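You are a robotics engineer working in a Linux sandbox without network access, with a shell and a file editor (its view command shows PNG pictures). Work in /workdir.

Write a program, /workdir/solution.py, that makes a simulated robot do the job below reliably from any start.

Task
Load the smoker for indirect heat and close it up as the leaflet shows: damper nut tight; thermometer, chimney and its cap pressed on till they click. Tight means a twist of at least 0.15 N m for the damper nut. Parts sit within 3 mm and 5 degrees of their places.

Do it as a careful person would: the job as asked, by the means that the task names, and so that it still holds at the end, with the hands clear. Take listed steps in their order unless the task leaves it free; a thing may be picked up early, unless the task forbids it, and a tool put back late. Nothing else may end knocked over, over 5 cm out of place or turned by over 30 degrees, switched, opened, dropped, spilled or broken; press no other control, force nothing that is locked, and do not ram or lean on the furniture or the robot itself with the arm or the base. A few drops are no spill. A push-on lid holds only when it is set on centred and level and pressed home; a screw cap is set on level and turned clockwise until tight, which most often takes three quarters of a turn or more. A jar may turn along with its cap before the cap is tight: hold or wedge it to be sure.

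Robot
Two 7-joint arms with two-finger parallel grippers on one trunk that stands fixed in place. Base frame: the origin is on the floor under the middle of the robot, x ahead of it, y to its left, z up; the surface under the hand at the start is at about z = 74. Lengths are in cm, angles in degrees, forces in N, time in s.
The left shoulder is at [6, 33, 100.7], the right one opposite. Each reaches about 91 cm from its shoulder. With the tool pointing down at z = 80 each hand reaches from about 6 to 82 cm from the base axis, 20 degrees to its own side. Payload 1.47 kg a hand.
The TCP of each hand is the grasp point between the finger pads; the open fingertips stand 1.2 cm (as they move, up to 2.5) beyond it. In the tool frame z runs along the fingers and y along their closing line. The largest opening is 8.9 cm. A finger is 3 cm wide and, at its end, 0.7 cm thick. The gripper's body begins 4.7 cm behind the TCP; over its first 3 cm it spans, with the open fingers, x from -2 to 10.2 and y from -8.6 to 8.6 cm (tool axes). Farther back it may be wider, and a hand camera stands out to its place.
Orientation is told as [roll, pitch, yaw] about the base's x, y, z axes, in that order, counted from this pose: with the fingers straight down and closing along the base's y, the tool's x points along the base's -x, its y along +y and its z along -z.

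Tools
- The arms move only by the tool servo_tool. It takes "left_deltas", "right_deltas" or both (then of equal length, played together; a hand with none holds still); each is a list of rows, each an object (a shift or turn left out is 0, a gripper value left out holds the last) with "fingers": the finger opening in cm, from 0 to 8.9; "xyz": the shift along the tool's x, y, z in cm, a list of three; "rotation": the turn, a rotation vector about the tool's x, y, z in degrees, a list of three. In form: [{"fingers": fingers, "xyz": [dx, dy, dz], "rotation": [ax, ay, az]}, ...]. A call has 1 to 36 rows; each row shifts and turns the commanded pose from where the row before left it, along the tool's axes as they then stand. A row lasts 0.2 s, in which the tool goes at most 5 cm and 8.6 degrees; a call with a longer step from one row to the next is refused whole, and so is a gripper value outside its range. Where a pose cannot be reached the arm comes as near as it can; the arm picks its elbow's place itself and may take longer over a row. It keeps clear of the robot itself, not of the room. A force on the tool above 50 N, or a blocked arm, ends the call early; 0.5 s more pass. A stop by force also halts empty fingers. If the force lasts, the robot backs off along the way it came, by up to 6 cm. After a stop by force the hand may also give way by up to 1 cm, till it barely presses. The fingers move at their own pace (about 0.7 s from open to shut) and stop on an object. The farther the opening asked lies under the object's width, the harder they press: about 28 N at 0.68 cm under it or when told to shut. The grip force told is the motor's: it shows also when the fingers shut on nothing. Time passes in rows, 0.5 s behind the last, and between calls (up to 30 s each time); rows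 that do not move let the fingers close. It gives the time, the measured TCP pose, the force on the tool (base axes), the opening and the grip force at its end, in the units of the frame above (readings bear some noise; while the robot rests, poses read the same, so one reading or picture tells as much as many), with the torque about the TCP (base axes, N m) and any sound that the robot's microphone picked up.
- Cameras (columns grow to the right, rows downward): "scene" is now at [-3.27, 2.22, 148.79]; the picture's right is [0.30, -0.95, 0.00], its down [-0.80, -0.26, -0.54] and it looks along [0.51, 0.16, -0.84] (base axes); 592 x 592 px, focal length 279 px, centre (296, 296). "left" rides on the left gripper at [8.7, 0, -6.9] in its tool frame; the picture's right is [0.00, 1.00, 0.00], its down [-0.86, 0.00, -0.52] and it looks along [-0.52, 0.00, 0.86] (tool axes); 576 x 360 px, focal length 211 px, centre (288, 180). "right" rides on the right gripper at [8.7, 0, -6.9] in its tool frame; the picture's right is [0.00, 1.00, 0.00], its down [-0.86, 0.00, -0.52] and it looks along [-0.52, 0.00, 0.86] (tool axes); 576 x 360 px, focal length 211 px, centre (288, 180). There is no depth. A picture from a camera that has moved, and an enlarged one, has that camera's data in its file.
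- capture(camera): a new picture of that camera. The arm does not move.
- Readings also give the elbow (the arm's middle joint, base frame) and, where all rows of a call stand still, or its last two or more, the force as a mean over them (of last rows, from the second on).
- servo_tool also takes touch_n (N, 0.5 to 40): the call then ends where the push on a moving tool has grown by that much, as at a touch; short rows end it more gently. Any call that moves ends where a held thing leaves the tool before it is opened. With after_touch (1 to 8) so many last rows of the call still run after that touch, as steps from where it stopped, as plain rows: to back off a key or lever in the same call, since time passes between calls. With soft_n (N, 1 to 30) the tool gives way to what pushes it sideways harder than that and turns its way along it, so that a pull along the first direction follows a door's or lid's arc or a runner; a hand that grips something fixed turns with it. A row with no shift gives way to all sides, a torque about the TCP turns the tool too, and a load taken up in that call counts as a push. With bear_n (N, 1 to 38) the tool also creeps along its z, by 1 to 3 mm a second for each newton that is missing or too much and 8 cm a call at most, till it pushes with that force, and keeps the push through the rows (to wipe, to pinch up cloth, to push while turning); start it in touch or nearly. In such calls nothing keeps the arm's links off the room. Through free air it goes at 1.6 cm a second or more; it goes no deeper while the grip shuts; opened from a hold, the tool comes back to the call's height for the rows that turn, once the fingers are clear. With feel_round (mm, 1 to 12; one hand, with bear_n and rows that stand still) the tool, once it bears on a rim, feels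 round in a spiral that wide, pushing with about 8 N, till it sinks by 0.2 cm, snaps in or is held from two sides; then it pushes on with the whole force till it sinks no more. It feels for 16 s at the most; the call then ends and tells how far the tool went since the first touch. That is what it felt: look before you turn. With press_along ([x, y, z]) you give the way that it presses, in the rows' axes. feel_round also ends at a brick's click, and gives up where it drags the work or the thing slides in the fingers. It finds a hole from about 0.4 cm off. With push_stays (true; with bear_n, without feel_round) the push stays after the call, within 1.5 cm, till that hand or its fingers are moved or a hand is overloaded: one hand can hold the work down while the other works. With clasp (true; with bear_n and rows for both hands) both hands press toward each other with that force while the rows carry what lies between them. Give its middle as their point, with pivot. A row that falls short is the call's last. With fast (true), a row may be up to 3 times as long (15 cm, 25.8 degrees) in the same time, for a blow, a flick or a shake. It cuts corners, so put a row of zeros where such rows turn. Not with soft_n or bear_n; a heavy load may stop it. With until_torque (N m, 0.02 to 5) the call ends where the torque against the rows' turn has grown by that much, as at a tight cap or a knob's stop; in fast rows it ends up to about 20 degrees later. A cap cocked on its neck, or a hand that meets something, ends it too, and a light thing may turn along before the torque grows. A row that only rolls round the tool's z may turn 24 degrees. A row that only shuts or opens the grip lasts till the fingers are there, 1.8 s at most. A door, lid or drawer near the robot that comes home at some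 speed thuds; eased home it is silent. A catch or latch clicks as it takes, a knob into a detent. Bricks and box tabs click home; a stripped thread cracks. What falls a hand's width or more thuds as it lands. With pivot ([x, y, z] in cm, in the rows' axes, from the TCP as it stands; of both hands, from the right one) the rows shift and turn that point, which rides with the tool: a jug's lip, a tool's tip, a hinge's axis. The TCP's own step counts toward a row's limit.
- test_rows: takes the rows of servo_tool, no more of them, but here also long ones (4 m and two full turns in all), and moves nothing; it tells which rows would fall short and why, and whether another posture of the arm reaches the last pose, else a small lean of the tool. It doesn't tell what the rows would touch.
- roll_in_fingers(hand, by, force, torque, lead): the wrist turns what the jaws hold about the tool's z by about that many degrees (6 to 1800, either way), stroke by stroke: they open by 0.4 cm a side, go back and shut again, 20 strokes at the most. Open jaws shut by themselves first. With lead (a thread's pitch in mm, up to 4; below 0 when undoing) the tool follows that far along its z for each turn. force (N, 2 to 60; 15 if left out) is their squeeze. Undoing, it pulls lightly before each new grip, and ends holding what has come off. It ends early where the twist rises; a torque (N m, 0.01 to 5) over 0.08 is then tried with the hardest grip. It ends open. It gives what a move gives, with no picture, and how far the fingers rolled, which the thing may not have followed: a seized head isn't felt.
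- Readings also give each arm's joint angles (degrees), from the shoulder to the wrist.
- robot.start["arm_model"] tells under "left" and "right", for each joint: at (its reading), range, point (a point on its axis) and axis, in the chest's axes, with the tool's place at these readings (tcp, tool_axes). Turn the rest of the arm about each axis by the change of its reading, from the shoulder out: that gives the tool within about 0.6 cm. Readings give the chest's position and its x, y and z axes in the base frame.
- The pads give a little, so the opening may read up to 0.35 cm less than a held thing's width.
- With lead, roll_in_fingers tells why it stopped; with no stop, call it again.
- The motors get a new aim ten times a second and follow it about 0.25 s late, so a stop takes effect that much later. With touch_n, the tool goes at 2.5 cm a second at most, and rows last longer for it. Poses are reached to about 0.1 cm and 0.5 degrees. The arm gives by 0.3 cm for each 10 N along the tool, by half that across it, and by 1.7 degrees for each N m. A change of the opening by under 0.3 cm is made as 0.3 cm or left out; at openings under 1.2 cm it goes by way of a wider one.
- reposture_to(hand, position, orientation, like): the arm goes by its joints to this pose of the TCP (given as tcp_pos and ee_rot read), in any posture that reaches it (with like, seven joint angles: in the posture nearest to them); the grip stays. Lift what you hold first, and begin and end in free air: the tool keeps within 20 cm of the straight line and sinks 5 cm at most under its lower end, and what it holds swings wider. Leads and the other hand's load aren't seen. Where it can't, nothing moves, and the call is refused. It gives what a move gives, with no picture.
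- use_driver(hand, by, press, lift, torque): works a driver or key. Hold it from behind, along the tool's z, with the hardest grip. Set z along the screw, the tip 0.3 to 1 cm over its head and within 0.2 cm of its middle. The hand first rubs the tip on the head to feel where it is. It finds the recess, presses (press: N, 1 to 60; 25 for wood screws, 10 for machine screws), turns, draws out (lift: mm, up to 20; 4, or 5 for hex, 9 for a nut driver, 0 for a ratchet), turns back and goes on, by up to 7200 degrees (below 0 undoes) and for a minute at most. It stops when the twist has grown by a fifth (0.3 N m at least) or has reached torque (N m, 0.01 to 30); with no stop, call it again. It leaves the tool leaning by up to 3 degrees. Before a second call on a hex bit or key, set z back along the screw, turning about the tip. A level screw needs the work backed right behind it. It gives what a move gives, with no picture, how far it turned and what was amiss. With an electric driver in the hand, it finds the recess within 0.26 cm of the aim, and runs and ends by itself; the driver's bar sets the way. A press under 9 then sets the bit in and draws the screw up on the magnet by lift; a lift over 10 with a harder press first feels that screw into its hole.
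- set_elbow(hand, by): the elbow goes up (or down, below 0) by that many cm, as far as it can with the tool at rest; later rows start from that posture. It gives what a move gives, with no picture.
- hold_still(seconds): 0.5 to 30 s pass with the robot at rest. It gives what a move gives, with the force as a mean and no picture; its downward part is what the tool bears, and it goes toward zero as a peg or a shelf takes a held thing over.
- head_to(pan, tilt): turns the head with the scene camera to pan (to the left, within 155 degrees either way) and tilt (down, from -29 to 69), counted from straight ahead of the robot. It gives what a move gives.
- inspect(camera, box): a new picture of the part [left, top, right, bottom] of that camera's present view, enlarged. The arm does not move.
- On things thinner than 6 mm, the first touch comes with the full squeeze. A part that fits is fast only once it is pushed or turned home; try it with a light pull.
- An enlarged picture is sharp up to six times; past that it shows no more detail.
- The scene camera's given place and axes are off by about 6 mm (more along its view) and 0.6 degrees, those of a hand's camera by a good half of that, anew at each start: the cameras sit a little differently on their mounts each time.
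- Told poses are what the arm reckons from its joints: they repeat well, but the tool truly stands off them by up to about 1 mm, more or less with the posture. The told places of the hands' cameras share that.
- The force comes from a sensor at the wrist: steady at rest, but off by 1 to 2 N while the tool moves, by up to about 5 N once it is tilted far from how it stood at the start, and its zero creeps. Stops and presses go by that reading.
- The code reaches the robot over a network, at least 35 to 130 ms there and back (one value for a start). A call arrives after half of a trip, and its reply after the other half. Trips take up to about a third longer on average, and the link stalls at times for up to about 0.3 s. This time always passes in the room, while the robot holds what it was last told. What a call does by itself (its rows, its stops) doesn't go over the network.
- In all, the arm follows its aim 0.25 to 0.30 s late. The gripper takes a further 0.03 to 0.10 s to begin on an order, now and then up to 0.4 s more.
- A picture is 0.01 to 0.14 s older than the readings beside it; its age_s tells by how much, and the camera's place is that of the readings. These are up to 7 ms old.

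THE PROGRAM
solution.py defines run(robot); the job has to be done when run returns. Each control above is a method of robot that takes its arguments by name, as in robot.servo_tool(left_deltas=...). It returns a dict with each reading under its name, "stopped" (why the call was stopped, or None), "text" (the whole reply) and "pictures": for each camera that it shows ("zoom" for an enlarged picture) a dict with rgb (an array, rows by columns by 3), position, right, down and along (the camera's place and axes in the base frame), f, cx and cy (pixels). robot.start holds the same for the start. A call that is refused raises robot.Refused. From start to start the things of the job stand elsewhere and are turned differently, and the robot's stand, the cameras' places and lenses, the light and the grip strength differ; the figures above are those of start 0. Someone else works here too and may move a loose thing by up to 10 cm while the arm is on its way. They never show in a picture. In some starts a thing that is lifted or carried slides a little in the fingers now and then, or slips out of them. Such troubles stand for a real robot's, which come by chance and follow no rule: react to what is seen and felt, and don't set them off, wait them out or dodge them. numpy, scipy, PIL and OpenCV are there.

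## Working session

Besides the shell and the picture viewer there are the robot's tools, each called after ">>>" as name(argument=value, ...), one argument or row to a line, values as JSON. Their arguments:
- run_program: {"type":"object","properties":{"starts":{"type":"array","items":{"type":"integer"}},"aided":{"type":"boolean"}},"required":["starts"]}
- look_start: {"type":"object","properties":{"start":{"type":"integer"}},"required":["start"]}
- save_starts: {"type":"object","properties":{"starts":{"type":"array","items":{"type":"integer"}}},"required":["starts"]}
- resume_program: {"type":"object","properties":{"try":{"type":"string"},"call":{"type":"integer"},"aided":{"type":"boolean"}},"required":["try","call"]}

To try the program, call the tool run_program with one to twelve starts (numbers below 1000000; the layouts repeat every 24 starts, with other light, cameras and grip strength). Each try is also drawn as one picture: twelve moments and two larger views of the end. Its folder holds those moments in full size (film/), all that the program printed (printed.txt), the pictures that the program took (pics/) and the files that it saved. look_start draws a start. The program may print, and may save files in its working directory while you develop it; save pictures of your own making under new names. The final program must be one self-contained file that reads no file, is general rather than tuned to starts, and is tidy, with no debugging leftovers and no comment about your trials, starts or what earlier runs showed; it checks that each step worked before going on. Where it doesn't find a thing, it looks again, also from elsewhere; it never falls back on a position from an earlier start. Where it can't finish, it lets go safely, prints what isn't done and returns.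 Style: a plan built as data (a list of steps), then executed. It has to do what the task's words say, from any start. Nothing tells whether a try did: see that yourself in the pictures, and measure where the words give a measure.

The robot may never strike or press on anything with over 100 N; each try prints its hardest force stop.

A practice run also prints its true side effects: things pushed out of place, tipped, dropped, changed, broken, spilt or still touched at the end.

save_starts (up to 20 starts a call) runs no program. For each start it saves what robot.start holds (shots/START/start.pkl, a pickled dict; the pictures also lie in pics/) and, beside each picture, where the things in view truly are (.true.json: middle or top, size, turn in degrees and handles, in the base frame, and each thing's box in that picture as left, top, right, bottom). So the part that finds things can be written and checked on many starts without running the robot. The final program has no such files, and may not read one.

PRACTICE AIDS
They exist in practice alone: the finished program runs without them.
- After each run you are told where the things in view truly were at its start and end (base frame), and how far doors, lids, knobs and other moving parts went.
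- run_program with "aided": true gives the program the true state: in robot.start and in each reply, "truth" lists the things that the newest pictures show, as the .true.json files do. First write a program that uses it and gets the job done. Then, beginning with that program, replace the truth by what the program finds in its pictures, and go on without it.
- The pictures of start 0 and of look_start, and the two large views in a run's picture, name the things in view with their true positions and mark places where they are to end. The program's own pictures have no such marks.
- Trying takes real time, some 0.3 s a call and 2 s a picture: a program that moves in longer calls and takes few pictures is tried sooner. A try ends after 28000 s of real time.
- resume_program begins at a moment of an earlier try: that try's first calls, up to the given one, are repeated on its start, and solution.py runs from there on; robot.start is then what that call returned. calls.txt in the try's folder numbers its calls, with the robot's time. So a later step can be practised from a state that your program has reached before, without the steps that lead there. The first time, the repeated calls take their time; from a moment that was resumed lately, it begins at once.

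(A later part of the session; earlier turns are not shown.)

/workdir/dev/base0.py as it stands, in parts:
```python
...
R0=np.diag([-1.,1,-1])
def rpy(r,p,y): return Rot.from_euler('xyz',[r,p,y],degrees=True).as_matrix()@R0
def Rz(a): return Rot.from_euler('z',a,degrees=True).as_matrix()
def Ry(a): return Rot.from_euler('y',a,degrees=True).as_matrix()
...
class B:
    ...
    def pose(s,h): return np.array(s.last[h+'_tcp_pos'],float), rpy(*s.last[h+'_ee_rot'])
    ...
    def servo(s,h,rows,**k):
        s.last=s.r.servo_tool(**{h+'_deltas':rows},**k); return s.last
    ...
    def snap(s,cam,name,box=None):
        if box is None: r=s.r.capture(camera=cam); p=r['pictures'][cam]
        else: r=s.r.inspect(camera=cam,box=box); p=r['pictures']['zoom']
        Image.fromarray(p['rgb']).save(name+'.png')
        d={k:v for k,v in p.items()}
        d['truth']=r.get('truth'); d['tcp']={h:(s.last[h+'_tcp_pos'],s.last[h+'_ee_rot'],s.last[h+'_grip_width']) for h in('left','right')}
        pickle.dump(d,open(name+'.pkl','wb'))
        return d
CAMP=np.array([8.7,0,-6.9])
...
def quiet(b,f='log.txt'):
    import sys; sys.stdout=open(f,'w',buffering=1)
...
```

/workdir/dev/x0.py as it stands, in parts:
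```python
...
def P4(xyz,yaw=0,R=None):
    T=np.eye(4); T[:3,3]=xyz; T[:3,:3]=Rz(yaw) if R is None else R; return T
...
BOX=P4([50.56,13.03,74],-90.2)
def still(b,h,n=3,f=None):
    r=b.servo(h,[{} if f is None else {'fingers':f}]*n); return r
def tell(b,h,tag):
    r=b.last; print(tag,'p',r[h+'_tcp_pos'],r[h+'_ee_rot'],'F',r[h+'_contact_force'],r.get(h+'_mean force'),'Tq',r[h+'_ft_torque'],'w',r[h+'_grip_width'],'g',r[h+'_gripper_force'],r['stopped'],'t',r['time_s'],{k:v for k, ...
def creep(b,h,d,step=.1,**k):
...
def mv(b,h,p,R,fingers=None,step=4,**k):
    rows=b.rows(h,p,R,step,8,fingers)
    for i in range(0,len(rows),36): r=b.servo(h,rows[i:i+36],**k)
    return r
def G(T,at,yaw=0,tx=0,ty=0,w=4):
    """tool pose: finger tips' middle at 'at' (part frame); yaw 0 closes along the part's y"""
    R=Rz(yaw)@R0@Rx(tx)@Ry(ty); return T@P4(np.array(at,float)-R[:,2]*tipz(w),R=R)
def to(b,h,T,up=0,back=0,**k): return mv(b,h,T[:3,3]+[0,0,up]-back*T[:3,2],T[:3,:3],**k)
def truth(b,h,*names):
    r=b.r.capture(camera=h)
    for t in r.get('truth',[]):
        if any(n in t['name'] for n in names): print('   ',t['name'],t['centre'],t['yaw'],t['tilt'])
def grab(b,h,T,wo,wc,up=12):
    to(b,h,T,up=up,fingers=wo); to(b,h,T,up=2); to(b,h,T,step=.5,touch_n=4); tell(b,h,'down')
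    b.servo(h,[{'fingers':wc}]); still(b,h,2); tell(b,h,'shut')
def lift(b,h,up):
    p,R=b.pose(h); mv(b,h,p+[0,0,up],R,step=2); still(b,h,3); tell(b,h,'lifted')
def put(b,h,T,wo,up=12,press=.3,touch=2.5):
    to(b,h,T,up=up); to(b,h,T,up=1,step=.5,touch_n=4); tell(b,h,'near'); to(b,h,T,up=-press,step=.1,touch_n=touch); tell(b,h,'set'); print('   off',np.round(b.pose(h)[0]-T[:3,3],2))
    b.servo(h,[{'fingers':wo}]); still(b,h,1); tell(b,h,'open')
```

View /tmp/m.png

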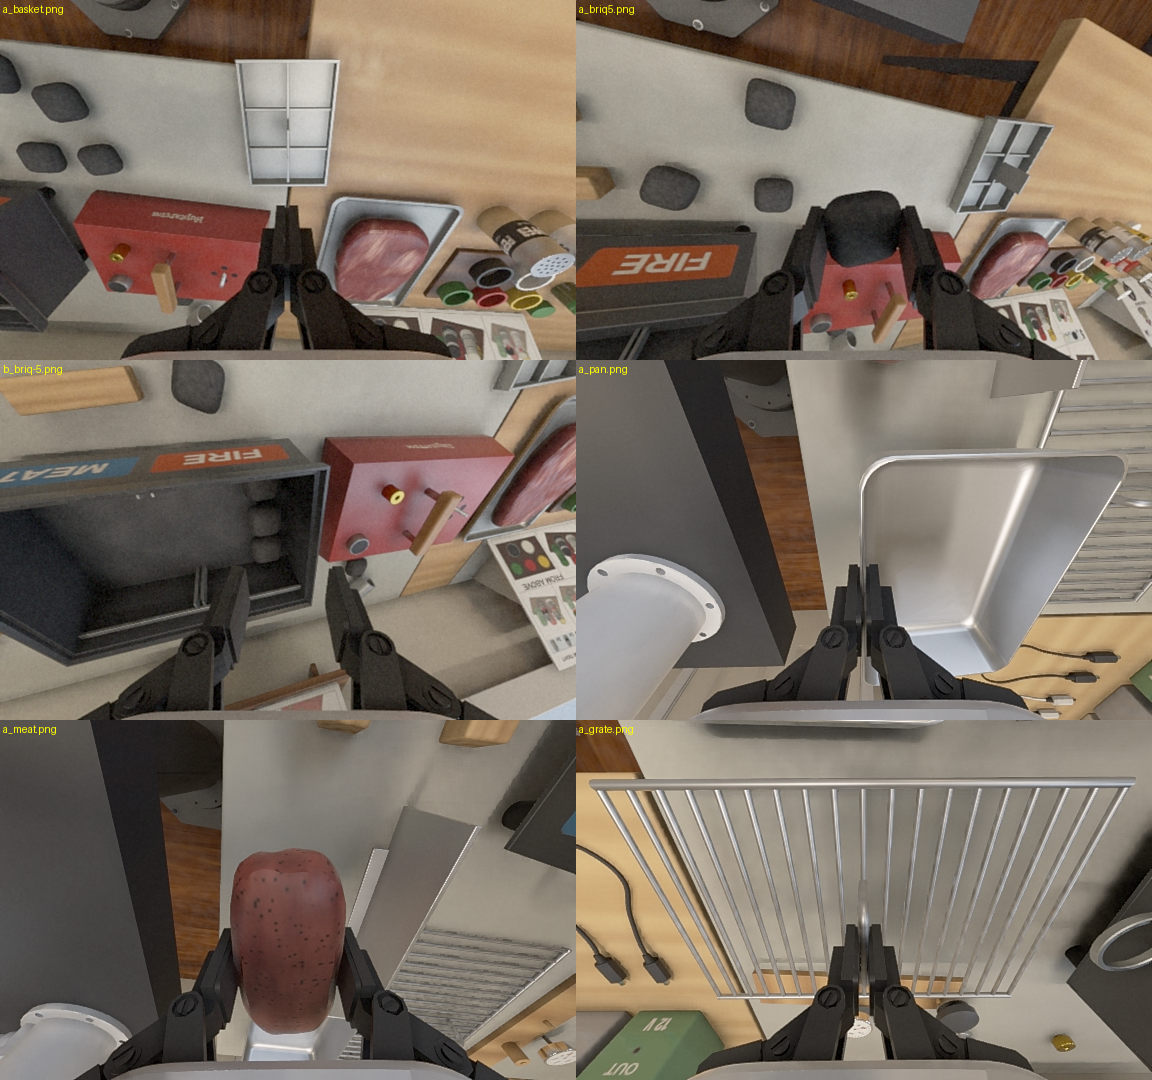

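```bash
cd /workdir
sed -i "s/{k:v for k,v in r.items() if 'sound' in k})/[l for l in r['text'].split('\\\\n') if not l.startswith(('left','right','chest','head','time_s','stopped'))])/" dev/x0.py
cat dev/base0.py dev/x0.py > solution.py; cat >> solution.py <<'E'
def run(robot):
    b=B(robot); quiet(b); h='left'
    robot.head_to(pan=150,tilt=0); robot.capture(camera='scene')
    mv(b,'right',[35,-40,110],rpy(0,0,0))
    K=P4([30.16,60.41,74],-84.4); g=lambda T:G(T,[0,0,3.8],90,w=.2)
    grab(b,h,g(K),2.5,0)
    for i in range(4): lift(b,h,1)
    truth(b,h,'basket'); put(b,h,g(K),2.,up=4); lift(b,h,14)
    L=P4([52.3,44.88,74],-93.5); g=lambda T:G(T,[0,0,8.3],90,w=1.8)
    grab(b,h,g(L),4,0); lift(b,h,16); truth(b,h,'lid'); b.snap(h,'a_lid')
    Lt=BOX@P4([0,0,11.5]); put(b,h,g(Lt),4,up=4.5,touch=4); lift(b,h,8); truth(b,h,'lid','firebox')
    mv(b,h,[35,45,110],rpy(0,0,0)); h='right'
    D=P4([75.97,-7.35,74],-65.2); g=lambda T:G(T,[0,0,.12],-105,ty=0,w=5.1)
    grab(b,h,g(D),7,4.5,up=25); lift(b,h,26); truth(b,h,'damper'); b.snap(h,'a_damper')
    Dt=Lt@P4([-7.5,0,6.2],90); T=g(Dt)
    to(b,h,T,up=6); to(b,h,T,up=2.5,step=1); b.snap(h,'b_damper'); truth(b,h,'damper'); print('want',Dt[:3,3])
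    to(b,h,T,up=-.2,step=.1,touch_n=3); tell(b,h,'damper set'); print('   off',np.round(b.pose(h)[0]-T[:3,3],2))
    if b.pose(h)[0][2]-T[2,3]>.4:
        b.servo(h,[{}]*3,bear_n=6,feel_round=4); tell(b,h,'felt'); print('   off',np.round(b.pose(h)[0]-T[:3,3],2))
        to(b,h,T,up=-.2,step=.1,touch_n=3); tell(b,h,'damper set'); print('   off',np.round(b.pose(h)[0]-T[:3,3],2))
    b.servo(h,[{'fingers':6.5}]); lift(b,h,8); truth(b,h,'damper'); b.snap(h,'c_damper')
E
```

```text
(no output)
```

>>> run_program(
  starts=[0],
  aided=true,
)

```text
start 0: the program ran to its end; ended at 101 s after 63 calls; force stops 1, the hardest at 68 N; side effects: none; picture: runs/012_start0/film.png
truly, at the start (base frame, cm): smoker firebox middle [50.5, 10.6, 80.1], turned -90.0 degrees; charcoal basket middle [30.1, 60.4, 77.0], turned -84.0 degrees; charcoal briquette middle [36.4, 35.7, 75.4], turned -76.0 degrees; charcoal briquette middle [29.2, 33.8, 75.4], turned 15.0 degrees; charcoal briquette middle [26.5, 27.4, 75.4], turned 84.0 degrees; charcoal briquette middle [68.2, 41.5, 75.4], turned -95.0 degrees; charcoal briquette middle [36.8, 28.1, 75.4], turned -90.0 degrees; charcoal briquette middle [36.6, 18.4, 75.4], turned -114.0 degrees; hickory stick middle [29.8, 8.1, 75.2], turned 1.0 degrees; hickory stick middle [36.8, 8.7, 75.2], turned 4.0 degrees; heat baffle middle [36.2, -7.3, 77.2], turned 4.0 degrees; drip pan middle [32.9, -25.1, 76.1], turned -1.0 degrees; cooking grate middle [49.3, -21.7, 75.9], turned -89.0 degrees; peppered brisket piece middle [29.0, -7.7, 76.0], turned 11.0 degrees; smoker lid middle [52.2, 44.9, 79.2], turned -93.0 degrees; vent damper middle [75.8, -7.5, 74.4], turned -65.0 degrees
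truly, at the end (base frame, cm): smoker firebox middle [50.5, 10.6, 80.1], turned -90.0 degrees; charcoal briquette middle [36.4, 35.7, 75.4], turned -76.0 degrees; charcoal briquette middle [29.2, 33.8, 75.4], turned 15.0 degrees; charcoal briquette middle [26.5, 27.4, 75.4], turned 84.0 degrees; charcoal briquette middle [68.2, 41.5, 75.4], turned -95.0 degrees; charcoal briquette middle [36.8, 28.1, 75.4], turned -90.0 degrees; charcoal briquette middle [36.6, 18.4, 75.4], turned -114.0 degrees; hickory stick middle [29.8, 8.1, 75.2], turned 1.0 degrees; hickory stick middle [36.8, 8.7, 75.2], turned 4.0 degrees; heat baffle middle [36.2, -7.3, 77.2], turned 4.0 degrees; drip pan middle [32.9, -25.1, 76.1], turned -1.0 degrees; cooking grate middle [49.3, -21.7, 75.9], turned -89.0 degrees; peppered brisket piece middle [29.0, -7.7, 76.0], turned 11.0 degrees; smoker lid middle [53.0, 41.5, 79.2], turned -99.0 degrees; vent damper middle [75.8, -7.5, 74.4], turned -65.0 degrees; grease cup middle [64.7, 14.3, 76.2], turned 72.0 degrees
```

```bash
cd /workdir; cat > dev/lg.sh <<'E'
sed 's/stopped in row \([0-9]*\).*tool got/STOP\1/' $(ls -d /workdir/runs/* | tail -1)/log.txt | cut -c1-${1:-260}
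E
sh dev/lg.sh 400; tail -1 $(ls -d runs/* | tail -1)/calls.txt
```

```text
down p [30.17, 60.43, 80.36] [0.1, 0.1, 5.5] F [0.0, 0.0, 0.2] None Tq [-0.01, 0.0, 0.0] w 2.48 g 0.0 None t 11.0 []
shut p [30.17, 60.43, 80.35] [0.1, 0.0, 6.1] F [0.4, 0.2, 0.1] [0.1, -0.07, 0.45] Tq [0.01, -0.05, 0.0] w 0.27 g 25.5 None t 13.4 []
lifted p [30.2, 60.4, 81.37] [0.2, -0.1, 6.0] F [-0.1, 0.2, -2.1] [-0.01, 0.15, -2.11] Tq [-0.02, -0.02, -0.01] w 0.27 g 25.8 None t 15.6 []
lifted p [30.18, 60.39, 82.32] [0.2, -0.1, 6.0] F [0.2, 0.2, -2.2] [0.15, 0.08, -2.13] Tq [-0.03, 0.02, 0.01] w 0.27 g 26.2 None t 17.8 []
lifted p [30.17, 60.36, 83.35] [0.2, -0.1, 6.0] F [0.2, 0.3, -2.2] [0.09, 0.13, -2.14] Tq [-0.04, 0.04, -0.01] w 0.27 g 25.0 None t 20.0 []
lifted p [30.13, 60.34, 84.33] [0.2, -0.1, 6.0] F [-0.1, 0.2, -2.2] [-0.02, 0.22, -2.2] Tq [-0.04, -0.02, 0.0] w 0.27 g 25.2 None t 22.2 []
    charcoal basket [30.1, 60.3, 81.0] -84.0 0
near p [30.15, 60.36, 81.33] [0.2, -0.1, 5.5] F [0.1, 0.2, -1.7] None Tq [-0.02, 0.02, 0.0] w 0.27 g 24.6 None t 25.1 []
set p [30.13, 60.42, 80.37] [-0.2, 0.2, 5.5] F [0.0, 0.2, -1.4] None Tq [-0.03, -0.02, -0.01] w 0.27 g 25.7 STOP12 t 28.2 []
   off [-0.03  0.01  0.08]
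open p [30.13, 60.43, 80.37] [-0.3, 0.2, 5.5] F [-0.1, 0.2, 0.0] [-0.02, 0.26, 0.14] Tq [-0.01, 0.0, 0.0] w 2.01 g 0.1 None t 30.2 []
lifted p [30.07, 60.4, 94.35] [-0.3, 0.2, 5.5] F [0.0, 0.2, -0.2] [-0.01, 0.25, -0.11] Tq [-0.02, 0.0, 0.0] w 2.01 g 0.1 None t 33.6 []
down p [52.36, 44.77, 84.9] [-0.1, 0.1, -3.4] F [0.2, 0.2, 0.0] None Tq [-0.02, 0.03, 0.0] w 4.01 g 0.0 None t 40.1 []
shut p [52.3, 44.84, 84.94] [-0.1, 0.0, -3.4] F [1.3, 0.2, 0.5] [1.15, 0.22, 0.21] Tq [-0.04, 0.28, -0.12] w 1.8 g 28.1 None t 43.1 []
lifted p [52.31, 44.74, 100.84] [0.3, 0.1, -3.4] F [-0.1, 0.1, -6.2] [0.07, 0.03, -6.22] Tq [0.0, -0.02, -0.01] w 1.8 g 28.1 None t 46.7 []
    smoker lid [52.1, 44.7, 95.1] -93.0 0
    lid thermometer [67.3, -22.8, 75.5] -116.0 0
near p [50.57, 13.06, 97.5] [0.1, -0.1, -0.4] F [0.1, 0.2, 0.1] None Tq [-0.03, 0.0, 0.0] w 0.0 g 23.2 None t 57.6 []
set p [50.62, 13.06, 95.99] [-0.4, 0.2, 0.1] F [0.0, 0.2, -0.1] None Tq [-0.04, 0.01, -0.01] w 0.0 g 22.5 None t 61.3 []
   off [ 0.06  0.03 -0.35]
open p [50.62, 13.06, 95.99] [-0.4, 0.1, 0.1] F [0.3, 0.2, -0.2] [0.14, 0.23, -0.11] Tq [-0.04, 0.03, 0.0] w 4.01 g 0.0 None t 63.5 []
lifted p [50.6, 13.0, 103.98] [-0.2, 0.4, 0.1] F [0.2, 0.2, -0.2] [0.13, 0.22, -0.2] Tq [-0.03, 0.02, -0.01] w 4.01 g 0.2 None t 66.3 []
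    smoker firebox [50.5, 10.6, 80.1] -90.0 0
    smoker lid [53.0, 41.5, 79.2] -99.0 0
    lid thermometer [67.3, -22.8, 75.5] -116.0 0
down p [75.5, -6.8, 92.65] [2.2, 13.0, -156.5] F [-0.2, -0.1, 0.5] None Tq [0.03, -0.02, 0.07] w 7.0 g 0.1 STOP1 t 77.2 ['stops so far: 1, the hardest at 68 N']
shut p [75.45, -6.74, 92.81] [2.0, 12.7, -156.3] F [-0.7, 0.6, 1.2] [-1.83, 0.16, 3.28] Tq [-0.06, -0.01, -0.01] w 4.49 g 0.0 None t 79.6 ['stops so far: 1, the hardest at 68 N']
lifted p [75.49, -6.91, 98.66] [1.7, 12.4, -156.4] F [-0.9, 0.3, 0.4] [-0.85, 0.2, 0.38] Tq [-0.01, -0.15, 0.05] w 4.49 g 0.1 None t 82.7 ['stops so far: 1, the hardest at 68 N']
    vent damper [75.8, -7.5, 74.4] -65.0 0
    damper nut [75.8, 8.6, 74.8] -53.0 0
    vent damper [75.8, -7.5, 74.4] -65.0 0
want [50.58617989 20.52995431 91.7       ]
damper set p [50.46, 20.64, 93.85] [0.2, 0.0, -105.4] F [0.0, -0.1, 0.0] None Tq [0.03, -0.01, 0.01] w 4.49 g 0.0 None t 97.5 ['stops so far: 1, the hardest at 68 N']
   off [-0.13  0.11 -0.24]
lifted p [50.43, 20.56, 95.2] [0.2, 0.0, -105.4] F [-0.1, -0.3, 0.0] [0.02, -0.17, -0.03] Tq [0.04, -0.01, 0.0] w 6.49 g 0.1 None t 100.9 ['stops so far: 1, the hardest at 68 N']
    vent damper [75.8, -7.5, 74.4] -65.0 0
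63 101.2 s capture
```

```bash
cd /workdir
cat dev/base0.py dev/x0.py > solution.py; cat >> solution.py <<'E'
def run(robot):
    b=B(robot); quiet(b); h='left'
    robot.head_to(pan=150,tilt=0); robot.capture(camera='scene')
    mv(b,'right',[35,-40,110],rpy(0,0,0))
    L=P4([52.3,44.88,74],-93.5); g=lambda T:G(T,[0,0,8.3],90,w=1.8)
    grab(b,h,g(L),4,0); lift(b,h,14); truth(b,h,'lid'); b.snap(h,'a_lid')
    Lt=BOX@P4([0,0,11.5]); put(b,h,g(Lt),4,up=2.5,touch=4); lift(b,h,8); truth(b,h,'lid','firebox')
    mv(b,h,[35,45,110],rpy(0,0,0)); h='right'
    D=P4([75.97,-7.35,74],-65.2); g=lambda T:G(T,[0,0,.2],75,ty=-15,w=5.1)
    print(g(D))
    to(b,h,g(D),back=22); to(b,h,g(D),back=5,fingers=7); grab(b,h,g(D),7,4.5,up=2); to(b,h,g(D),back=27); truth(b,h,'damper'); b.snap(h,'a_damper')
    Dt=Lt@P4([-7.5,0,6.2],90); T=g(Dt)
    to(b,h,T,up=8); to(b,h,T,up=2.5,step=1); b.snap(h,'b_damper'); truth(b,h,'damper'); print('want',Dt[:3,3])
    to(b,h,T,up=-.2,step=.1,touch_n=3); tell(b,h,'damper set'); print('   off',np.round(b.pose(h)[0]-T[:3,3],2))
    if b.pose(h)[0][2]-T[2,3]>.4:
        b.servo(h,[{}]*3,bear_n=6,feel_round=4,press_along=(b.pose(h)[1].T@[0,0,-1]).tolist()); tell(b,h,'felt'); print('   off',np.round(b.pose(h)[0]-T[:3,3],2))
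        to(b,h,T,up=-.2,step=.1,touch_n=3); tell(b,h,'damper set'); print('   off',np.round(b.pose(h)[0]-T[:3,3],2))
    b.servo(h,[{'fingers':6.5}]); lift(b,h,8); truth(b,h,'damper'); b.snap(h,'c_damper')
E
```

```text
(no output)
```

>>> run_program(
  starts=[24],
  aided=true,
)

```text
start 24: the program ran to its end; ended at 73 s after 44 calls; force stops 0; side effects: none; picture: runs/013_start24/film.png
truly, at the start (base frame, cm): smoker firebox middle [50.5, 10.6, 80.1], turned -90.0 degrees; charcoal basket middle [30.1, 60.4, 77.0], turned -84.0 degrees; charcoal briquette middle [36.4, 35.7, 75.4], turned -76.0 degrees; charcoal briquette middle [29.2, 33.8, 75.4], turned 15.0 degrees; charcoal briquette middle [26.5, 27.4, 75.4], turned 84.0 degrees; charcoal briquette middle [68.2, 41.5, 75.4], turned -95.0 degrees; charcoal briquette middle [36.8, 28.1, 75.4], turned -90.0 degrees; charcoal briquette middle [36.6, 18.4, 75.4], turned -114.0 degrees; hickory stick middle [29.8, 8.1, 75.2], turned 1.0 degrees; hickory stick middle [36.8, 8.7, 75.2], turned 4.0 degrees; heat baffle middle [36.2, -7.3, 77.2], turned 4.0 degrees; drip pan middle [32.9, -25.1, 76.1], turned -1.0 degrees; cooking grate middle [49.3, -21.7, 75.9], turned -89.0 degrees; peppered brisket piece middle [29.0, -7.7, 76.0], turned 11.0 degrees; smoker lid middle [52.3, 44.8, 79.2], turned -94.0 degrees; vent damper middle [75.8, -7.5, 74.4], turned -65.0 degrees
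truly, at the end (base frame, cm): smoker firebox middle [50.5, 10.6, 80.1], turned -90.0 degrees; charcoal basket middle [30.1, 60.4, 77.0], turned -84.0 degrees; charcoal briquette middle [36.4, 35.7, 75.4], turned -76.0 degrees; charcoal briquette middle [29.2, 33.8, 75.4], turned 15.0 degrees; charcoal briquette middle [26.5, 27.4, 75.4], turned 84.0 degrees; charcoal briquette middle [68.2, 41.5, 75.4], turned -95.0 degrees; charcoal briquette middle [36.8, 28.1, 75.4], turned -90.0 degrees; charcoal briquette middle [36.6, 18.4, 75.4], turned -114.0 degrees; hickory stick middle [36.8, 8.7, 75.2], turned 4.0 degrees; heat baffle middle [36.2, -7.3, 77.2], turned 4.0 degrees; drip pan middle [32.9, -25.1, 76.1], turned -1.0 degrees; cooking grate middle [49.3, -21.7, 75.9], turned -89.0 degrees; smoker lid middle [50.6, 12.9, 90.7], turned -90.0 degrees; vent damper middle [50.6, 20.4, 92.1], turned 0.0 degrees; damper nut middle [75.8, 8.6, 74.8], turned -53.0 degrees; lid thermometer middle [67.3, -22.8, 75.5], turned -116.0 degrees
```

```bash
cd /workdir; sh dev/lg.sh 500; tail -1 $(ls -d runs/* | tail -1)/calls.txt
```

```text
down p [52.3, 44.87, 84.7] [0.0, 0.0, -3.4] F [-0.2, 0.1, -0.5] None Tq [-0.02, -0.02, 0.0] w 4.04 g 0.1 None t 12.1 []
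shut p [52.3, 44.84, 84.7] [0.0, 0.0, -3.4] F [-0.2, -0.4, -0.5] [-0.17, -0.48, -0.37] Tq [-0.02, 0.04, -0.03] w 1.8 g 27.7 None t 14.4 []
lifted p [52.24, 44.8, 98.68] [0.0, 0.0, -3.4] F [-0.2, -0.1, -6.8] [0.06, -0.25, -6.69] Tq [0.03, -0.03, 0.0] w 1.8 g 28.0 None t 17.6 []
    smoker lid [52.2, 44.8, 93.2] -93.0 0
    lid thermometer [67.3, -22.8, 75.5] -116.0 0
near p [50.51, 13.09, 97.27] [-0.2, 0.3, 0.2] F [-0.1, -0.1, -6.5] None Tq [0.02, -0.02, 0.01] w 1.8 g 28.2 None t 21.7 []
set p [50.55, 13.02, 96.18] [0.1, 0.0, -0.3] F [0.0, 0.3, -3.1] None Tq [0.06, 0.24, -0.01] w 1.8 g 27.9 None t 24.9 []
   off [-0.01 -0.01 -0.16]
open p [50.56, 13.0, 96.08] [0.1, 0.0, -0.3] F [0.2, 0.1, -0.5] [0.26, 0.03, -0.41] Tq [-0.02, 0.04, 0.01] w 3.96 g 0.0 None t 26.8 []
lifted p [50.46, 13.03, 104.11] [0.1, 0.0, -0.3] F [0.3, -0.2, -0.4] [0.28, -0.27, -0.5] Tq [0.03, 0.05, 0.01] w 3.96 g 0.1 None t 29.5 []
    smoker firebox [50.5, 10.6, 80.1] -90.0 0
    smoker lid [50.5, 13.0, 90.7] -90.0 0
    lid thermometer [67.3, -22.8, 75.5] -116.0 0
[[-9.51830939e-01 -1.70209499e-01  2.55042331e-01  7.53900546e+01]
 [-1.64409751e-01  9.85407898e-01  4.40534600e-02 -7.45017397e+00]
 [-2.58819045e-01  0.00000000e+00 -9.65925826e-01  7.63964363e+01]
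 [ 0.00000000e+00  0.00000000e+00  0.00000000e+00  1.00000000e+00]]
down p [75.44, -7.43, 76.41] [-0.2, -14.9, 9.6] F [0.3, 0.1, 0.4] None Tq [-0.01, 0.03, 0.0] w 7.0 g 0.1 None t 41.9 []
shut p [75.45, -7.25, 76.64] [0.1, -15.0, 9.7] F [-1.3, 1.1, 3.1] [-1.35, 1.01, 2.86] Tq [0.0, 0.03, -0.03] w 5.04 g 16.5 None t 44.7 []
    vent damper [69.0, -8.7, 99.9] -65.0 0
    damper nut [75.8, 8.6, 74.8] -53.0 0
    vent damper [51.2, 19.5, 96.6] -2.0 0
    damper nut [75.8, 8.6, 74.8] -53.0 0
want [50.58617989 20.52995431 91.7       ]
damper set p [50.6, 19.65, 96.42] [0.1, -14.8, 73.8] F [-0.3, 0.3, 0.6] None Tq [-0.02, -0.03, -0.01] w 5.04 g 16.8 STOP4 t 61.6 []
   off [ 0.17 -0.31  2.32]
felt p [50.5, 20.02, 94.3] [0.0, -15.0, 74.0] F [-0.1, 0.7, 0.8] [-0.11, 0.11, 4.0] Tq [-0.11, -0.04, -0.02] w 5.04 g 16.0 stopped in row 3 (right hand): it sank and bears again, or is held from two sides; the commanded pose is now the measured one t 68.1 ['the right tool went since the first touch: [-0.11, 0.36, -2.1]']
   off [0.07 0.06 0.2 ]
damper set p [50.49, 20.04, 94.3] [0.0, -15.0, 74.5] F [0.1, 0.7, 0.6] None Tq [-0.08, 0.01, 0.0] w 5.04 g 16.7 STOP4 t 69.5 []
   off [0.06 0.08 0.2 ]
lifted p [50.51, 19.99, 95.69] [0.0, -15.0, 74.5] F [0.0, 0.4, -0.2] [-0.1, 0.51, 0.18] Tq [-0.06, -0.01, -0.01] w 6.48 g 0.0 None t 72.6 []
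    vent damper [50.6, 20.4, 92.1] 0.0 0
    damper nut [75.8, 8.6, 74.8] -53.0 0
44 72.9 s capture
```

```bash
cd /workdir; cat dev/base0.py dev/x0.py > solution.py; cat >> solution.py <<'E'
def run(robot):
    b=B(robot); quiet(b); h='right'; b.last=robot.hold_still(seconds=.5)
    mv(b,h,[40,0,100],rpy(0,0,20)); mv(b,h,[35,-30,105],rpy(0,0,0)); h='left'
    Lt=P4([50.6,12.95,85.5],-90.2)
    N=P4([75.82,8.62,74],0); g=lambda T:G(T,[0,0,.55],-15,ty=-20,w=2.6)
    to(b,h,g(N),back=32,fingers=4.5); to(b,h,g(N),back=5); grab(b,h,g(N),4.5,2.2,up=2); to(b,h,g(N),back=32); truth(b,h,'nut'); b.snap(h,'a_nut')
    S=P4([30,17,74]); mv(b,h,[33,17,105],g(S)[:3,:3]); put(b,h,g(S),4.5,up=12); lift(b,h,6); truth(b,h,'nut')
    g=lambda T:G(T,[0,0,.6],140,w=2.6)
    grab(b,h,g(S),4.5,2.2,up=8); lift(b,h,25); truth(b,h,'nut'); b.snap(h,'b_nut')
    T=g(Lt@P4([-7.5,0,6.2+2.1],90))
    to(b,h,T,up=3); to(b,h,T,up=.6,step=1); truth(b,h,'nut'); b.snap(h,'c_nut')
    to(b,h,T,up=-1.5,step=.1,touch_n=3); tell(b,h,'nut set'); print('   off',np.round(b.pose(h)[0]-T[:3,3],2))
    b.servo(h,[{}]*3,bear_n=5,feel_round=3); tell(b,h,'felt'); print('   off',np.round(b.pose(h)[0]-T[:3,3],2)); truth(b,h,'nut','damper')
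    for i in range(3):
        b.last=robot.roll_in_fingers(hand=h,by=720,force=20,torque=.2,lead=1.5); tell(b,h,'rolled'); print('   off',np.round(b.pose(h)[0]-T[:3,3],2),b.last['text'][-700:] if i==0 else ''); truth(b,h,'nut','damper')
    lift(b,h,6); b.snap(h,'d_nut')
E
```

```text
(no output)
```

>>> resume_program(
  try="013_start24",
  call=44,
  aided=true,
)

```text
start 24: the program ran to its end; ended at 156 s after 47 calls; force stops 2, the hardest at 60 N; side effects: none; picture: runs/014_start24/film.png
truly, at the start (base frame, cm): smoker firebox middle [50.5, 10.6, 80.1], turned -90.0 degrees; charcoal basket middle [30.1, 60.4, 77.0], turned -84.0 degrees; charcoal briquette middle [36.4, 35.7, 75.4], turned -76.0 degrees; charcoal briquette middle [29.2, 33.8, 75.4], turned 15.0 degrees; charcoal briquette middle [26.5, 27.4, 75.4], turned 84.0 degrees; charcoal briquette middle [68.2, 41.5, 75.4], turned -95.0 degrees; charcoal briquette middle [36.8, 28.1, 75.4], turned -90.0 degrees; charcoal briquette middle [36.6, 18.4, 75.4], turned -114.0 degrees; hickory stick middle [29.8, 8.1, 75.2], turned 1.0 degrees; hickory stick middle [36.8, 8.7, 75.2], turned 4.0 degrees; heat baffle middle [36.2, -7.3, 77.2], turned 4.0 degrees; drip pan middle [32.9, -25.1, 76.1], turned -1.0 degrees; cooking grate middle [49.3, -21.7, 75.9], turned -89.0 degrees; peppered brisket piece middle [29.0, -7.7, 76.0], turned 11.0 degrees; smoker lid middle [52.3, 44.8, 79.2], turned -94.0 degrees; vent damper middle [75.8, -7.5, 74.4], turned -65.0 degrees
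truly, at the end (base frame, cm): smoker firebox middle [51.9, 10.0, 80.1], turned -86.0 degrees; charcoal basket middle [30.1, 60.4, 77.0], turned -84.0 degrees; charcoal briquette middle [29.2, 33.8, 75.4], turned 15.0 degrees; charcoal briquette middle [26.5, 27.4, 75.4], turned 84.0 degrees; charcoal briquette middle [68.2, 41.5, 75.4], turned -95.0 degrees; charcoal briquette middle [36.6, 18.4, 75.4], turned -114.0 degrees; hickory stick middle [29.8, 8.1, 75.2], turned 1.0 degrees; hickory stick middle [36.8, 8.7, 75.2], turned 4.0 degrees; heat baffle middle [36.2, -7.3, 77.2], turned 4.0 degrees; drip pan middle [32.9, -25.1, 76.1], turned -1.0 degrees; cooking grate middle [49.3, -21.7, 75.9], turned -89.0 degrees; peppered brisket piece middle [29.0, -7.7, 76.0], turned 11.0 degrees; smoker lid middle [49.9, 5.7, 87.3], turned -3.0 degrees; vent damper middle [41.9, -21.0, 74.9], turned 64.0 degrees; grease cup middle [64.7, 14.2, 76.2], turned 72.0 degrees; damper nut middle [30.0, 17.0, 74.8], turned -54.0 degrees
```

```bash
cd /workdir; sh dev/lg.sh 500; tail -1 $(ls -d runs/* | tail -1)/calls.txt
```

```text
down p [75.05, 8.87, 76.94] [0.5, -19.8, -15.0] F [0.8, -0.4, -1.0] None Tq [0.02, 0.05, 0.02] w 4.56 g 0.0 None t 87.6 ['stops so far: 1, the hardest at 60 N']
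shut p [75.04, 8.87, 76.91] [0.0, -19.7, -14.9] F [0.5, -0.6, -0.7] [0.4, -0.63, -0.59] Tq [0.08, 0.03, 0.04] w 2.56 g 10.7 None t 89.9 ['stops so far: 1, the hardest at 60 N']
near p [29.09, 17.2, 77.96] [0.2, -20.3, -15.1] F [0.3, -0.9, -1.0] None Tq [0.12, 0.0, 0.05] w 2.56 g 10.5 None t 102.0 ['stops so far: 1, the hardest at 60 N']
set p [29.13, 17.19, 76.91] [0.3, -19.8, -15.1] F [0.4, -0.2, -0.8] None Tq [0.02, 0.01, 0.01] w 2.56 g 10.6 STOP13 t 105.3 ['stops so far: 1, the hardest at 60 N']
   off [-0.04 -0.03 -0.01]
open p [29.14, 17.19, 76.91] [0.3, -19.8, -15.1] F [0.3, -0.5, -0.8] [0.39, -0.32, -0.75] Tq [0.04, -0.01, 0.03] w 4.52 g 0.0 None t 107.1 ['stops so far: 1, the hardest at 60 N']
lifted p [29.13, 17.19, 82.88] [-0.2, -19.7, -14.9] F [0.1, -0.3, -0.8] [0.08, -0.47, -0.9] Tq [0.02, -0.04, 0.02] w 4.52 g 0.0 None t 109.6 ['stops so far: 1, the hardest at 60 N']
down p [29.32, 16.37, 83.74] [-3.2, 6.0, 135.9] F [-2.0, 0.5, 2.0] None Tq [-0.19, -0.35, -0.07] w 4.52 g 0.0 STOP2 t 116.5 ['stops so far: 2, the hardest at 60 N']
shut p [29.29, 16.36, 83.69] [-3.2, 5.9, 135.8] F [-1.6, 0.7, 1.4] [-1.54, 0.55, 1.36] Tq [-0.18, -0.27, -0.05] w 2.2 g 0.0 None t 118.5 ['stops so far: 2, the hardest at 60 N']
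lifted p [29.63, 16.27, 108.68] [-2.9, 5.2, 136.0] F [0.3, -0.2, -0.2] [0.43, -0.08, -0.18] Tq [0.02, 0.03, 0.02] w 2.2 g 0.2 None t 123.0 ['stops so far: 2, the hardest at 60 N']
nut set p [50.65, 20.54, 95.36] [-0.1, -0.1, 139.4] F [0.4, 0.0, 0.0] None Tq [-0.01, 0.05, 0.01] w 2.2 g 0.0 None t 132.8 ['stops so far: 2, the hardest at 60 N']
   off [ 0.02  0.09 -1.56]
felt p [50.63, 20.49, 87.4] [-0.1, -0.1, 139.4] F [-0.1, 0.1, 0.2] [0.22, -0.01, 0.12] Tq [-0.02, -0.01, 0.01] w 2.2 g 0.1 None t 145.4 ['stops so far: 2, the hardest at 60 N']
   off [ 0.    0.04 -9.52]
    vent damper [41.9, -21.0, 74.9] 64.0 0
rolled p [50.63, 20.49, 87.4] [-0.1, -0.1, 139.4] F [-0.2, 0.1, -0.1] [0.06, 0.03, 0.07] Tq [-0.01, -0.03, 0.01] w 0.0 g 21.7 the jaws are shut, and hold nothing t 147.9 ['stops so far: 2, the hardest at 60 N', 'fingers rolled: 0.0', 'strokes: 0']
   off [ 0.    0.04 -9.52] left_gripper_force: 21.7
left_joint angles: [68.6, 9.9, -54.1, 126.1, 10.5, 48.7, -32.6]
left_elbow: [12.91, 27.0, 128.99]
right_tcp_pos: [34.78, -29.9, 105.28]
right_ee_rot: [-0.3, -0.1, -0.5]
right_contact_force: [0.2, 0.4, 0.1]
right_mean force: [0.46, 0.38, 0.16]
right_ft_torque: [-0.06, 0.03, 0.01]
right_grip_width: 6.48
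right_gripper_force: 0.1
right_joint angles: [-66.6, 89.6, 141.9, 127.6, -52.1, 128.5, -104.8]
right_elbow: [20.6, -58.59, 104.98]
chest position: [-0.0, -0.0, 100.7]
chest axes: [[1.0, 0.0, 0.0], [0.0, 1.0, 0.0], [0.0, 0.0, 1.0]]
head pan, tilt: [149.9, 0.0]
stops so far: 2, the hardest at 60 N
fingers rolled: 0.0
strokes: 0
stopped: the jaws are shut, and hold nothing
    vent damper [41.9, -21.0, 74.9] 64.0 0
rolled p [50.63, 20.49, 87.4] [-0.1, -0.1, 139.4] F [0.0, 0.2, 0.2] [0.04, -0.01, 0.07] Tq [-0.04, 0.0, 0.01] w 0.0 g 21.0 the jaws are shut, and hold nothing t 150.2 ['stops so far: 2, the hardest at 60 N', 'fingers rolled: 0.0', 'strokes: 0']
   off [ 0.    0.04 -9.52] 
    vent damper [41.9, -21.0, 74.9] 64.0 0
rolled p [50.63, 20.49, 87.4] [-0.1, -0.1, 139.4] F [0.0, 0.0, 0.0] [0.05, 0.02, 0.1] Tq [-0.01, 0.0, 0.01] w 0.0 g 21.5 the jaws are shut, and hold nothing t 152.5 ['stops so far: 2, the hardest at 60 N', 'fingers rolled: 0.0', 'strokes: 0']
   off [ 0.    0.04 -9.52] 
    vent damper [41.9, -21.0, 74.9] 64.0 0
lifted p [50.75, 20.49, 93.37] [-0.1, -0.2, 139.4] F [0.2, 0.2, 0.1] [0.24, 0.1, -0.15] Tq [-0.03, 0.03, 0.01] w 0.0 g 21.5 None t 155.8 ['stops so far: 2, the hardest at 60 N']
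91 156.0 s capture
```

```bash
cd /workdir
cat dev/base0.py dev/x0.py > solution.py; cat >> solution.py <<'E'
def camat(c,yaw,elev):
    R=Rz(yaw)@Ry(elev-58.8)@R0
    return np.array(c,float)-R@CAMP,R
def turn_to(b,h,p,R,y0,y1,e0,e1,c0,c1):
    n=int(max(1,np.ceil(abs(y1-y0)/60)))
    for i in range(1,n+1):
        t=i/n; q,Rq=camat(np.array(c0)*(1-t)+np.array(c1)*t,y0+(y1-y0)*t,e0+(e1-e0)*t); mv(b,h,q,Rq,step=4.9)
def run(robot):
    b=B(robot); quiet(b)
    pickle.dump({k:v for k,v in robot.start.items()},open('start.pkl','wb'))
    mv(b,'right',[25,-50,112],rpy(0,0,-30))
    for h,s,vs in(('left',1,[(38,52,45),(42,20,90),(70,18,180),(70,48,180)]),('right',-1,[(38,-30,45),(42,0,90),(70,-2,180),(70,-28,180)])):
        y0=0 if s>0 else -30; e0=58.8; p,R=b.pose(h); c0=p+R@CAMP
        for i,(x,y,yaw) in enumerate(vs):
            c=[x,y,113]; turn_to(b,h,None,None,y0,s*yaw,e0,90,c0,c); y0,e0,c0=s*yaw,90,c
            still(b,h,1); q,Rq=camat(c,s*yaw,90)
            print(h,i,np.round(b.pose(h)[0]-q,2),b.last[h+'_joint angles'],b.last['stopped'])
            b.snap(h,f'{h[0]}{i}'); b.snap(h,f'{h[0]}{i}z',[108,55,468,280])
        turn_to(b,h,None,None,y0,s*90,90,58.8,c0,[25,s*45,119])
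        print(h,b.last[h+'_joint angles'],b.last[h+'_elbow'])
    robot.head_to(pan=8,tilt=40); b.snap('scene','sc')
E
```

```text
(no output)
```

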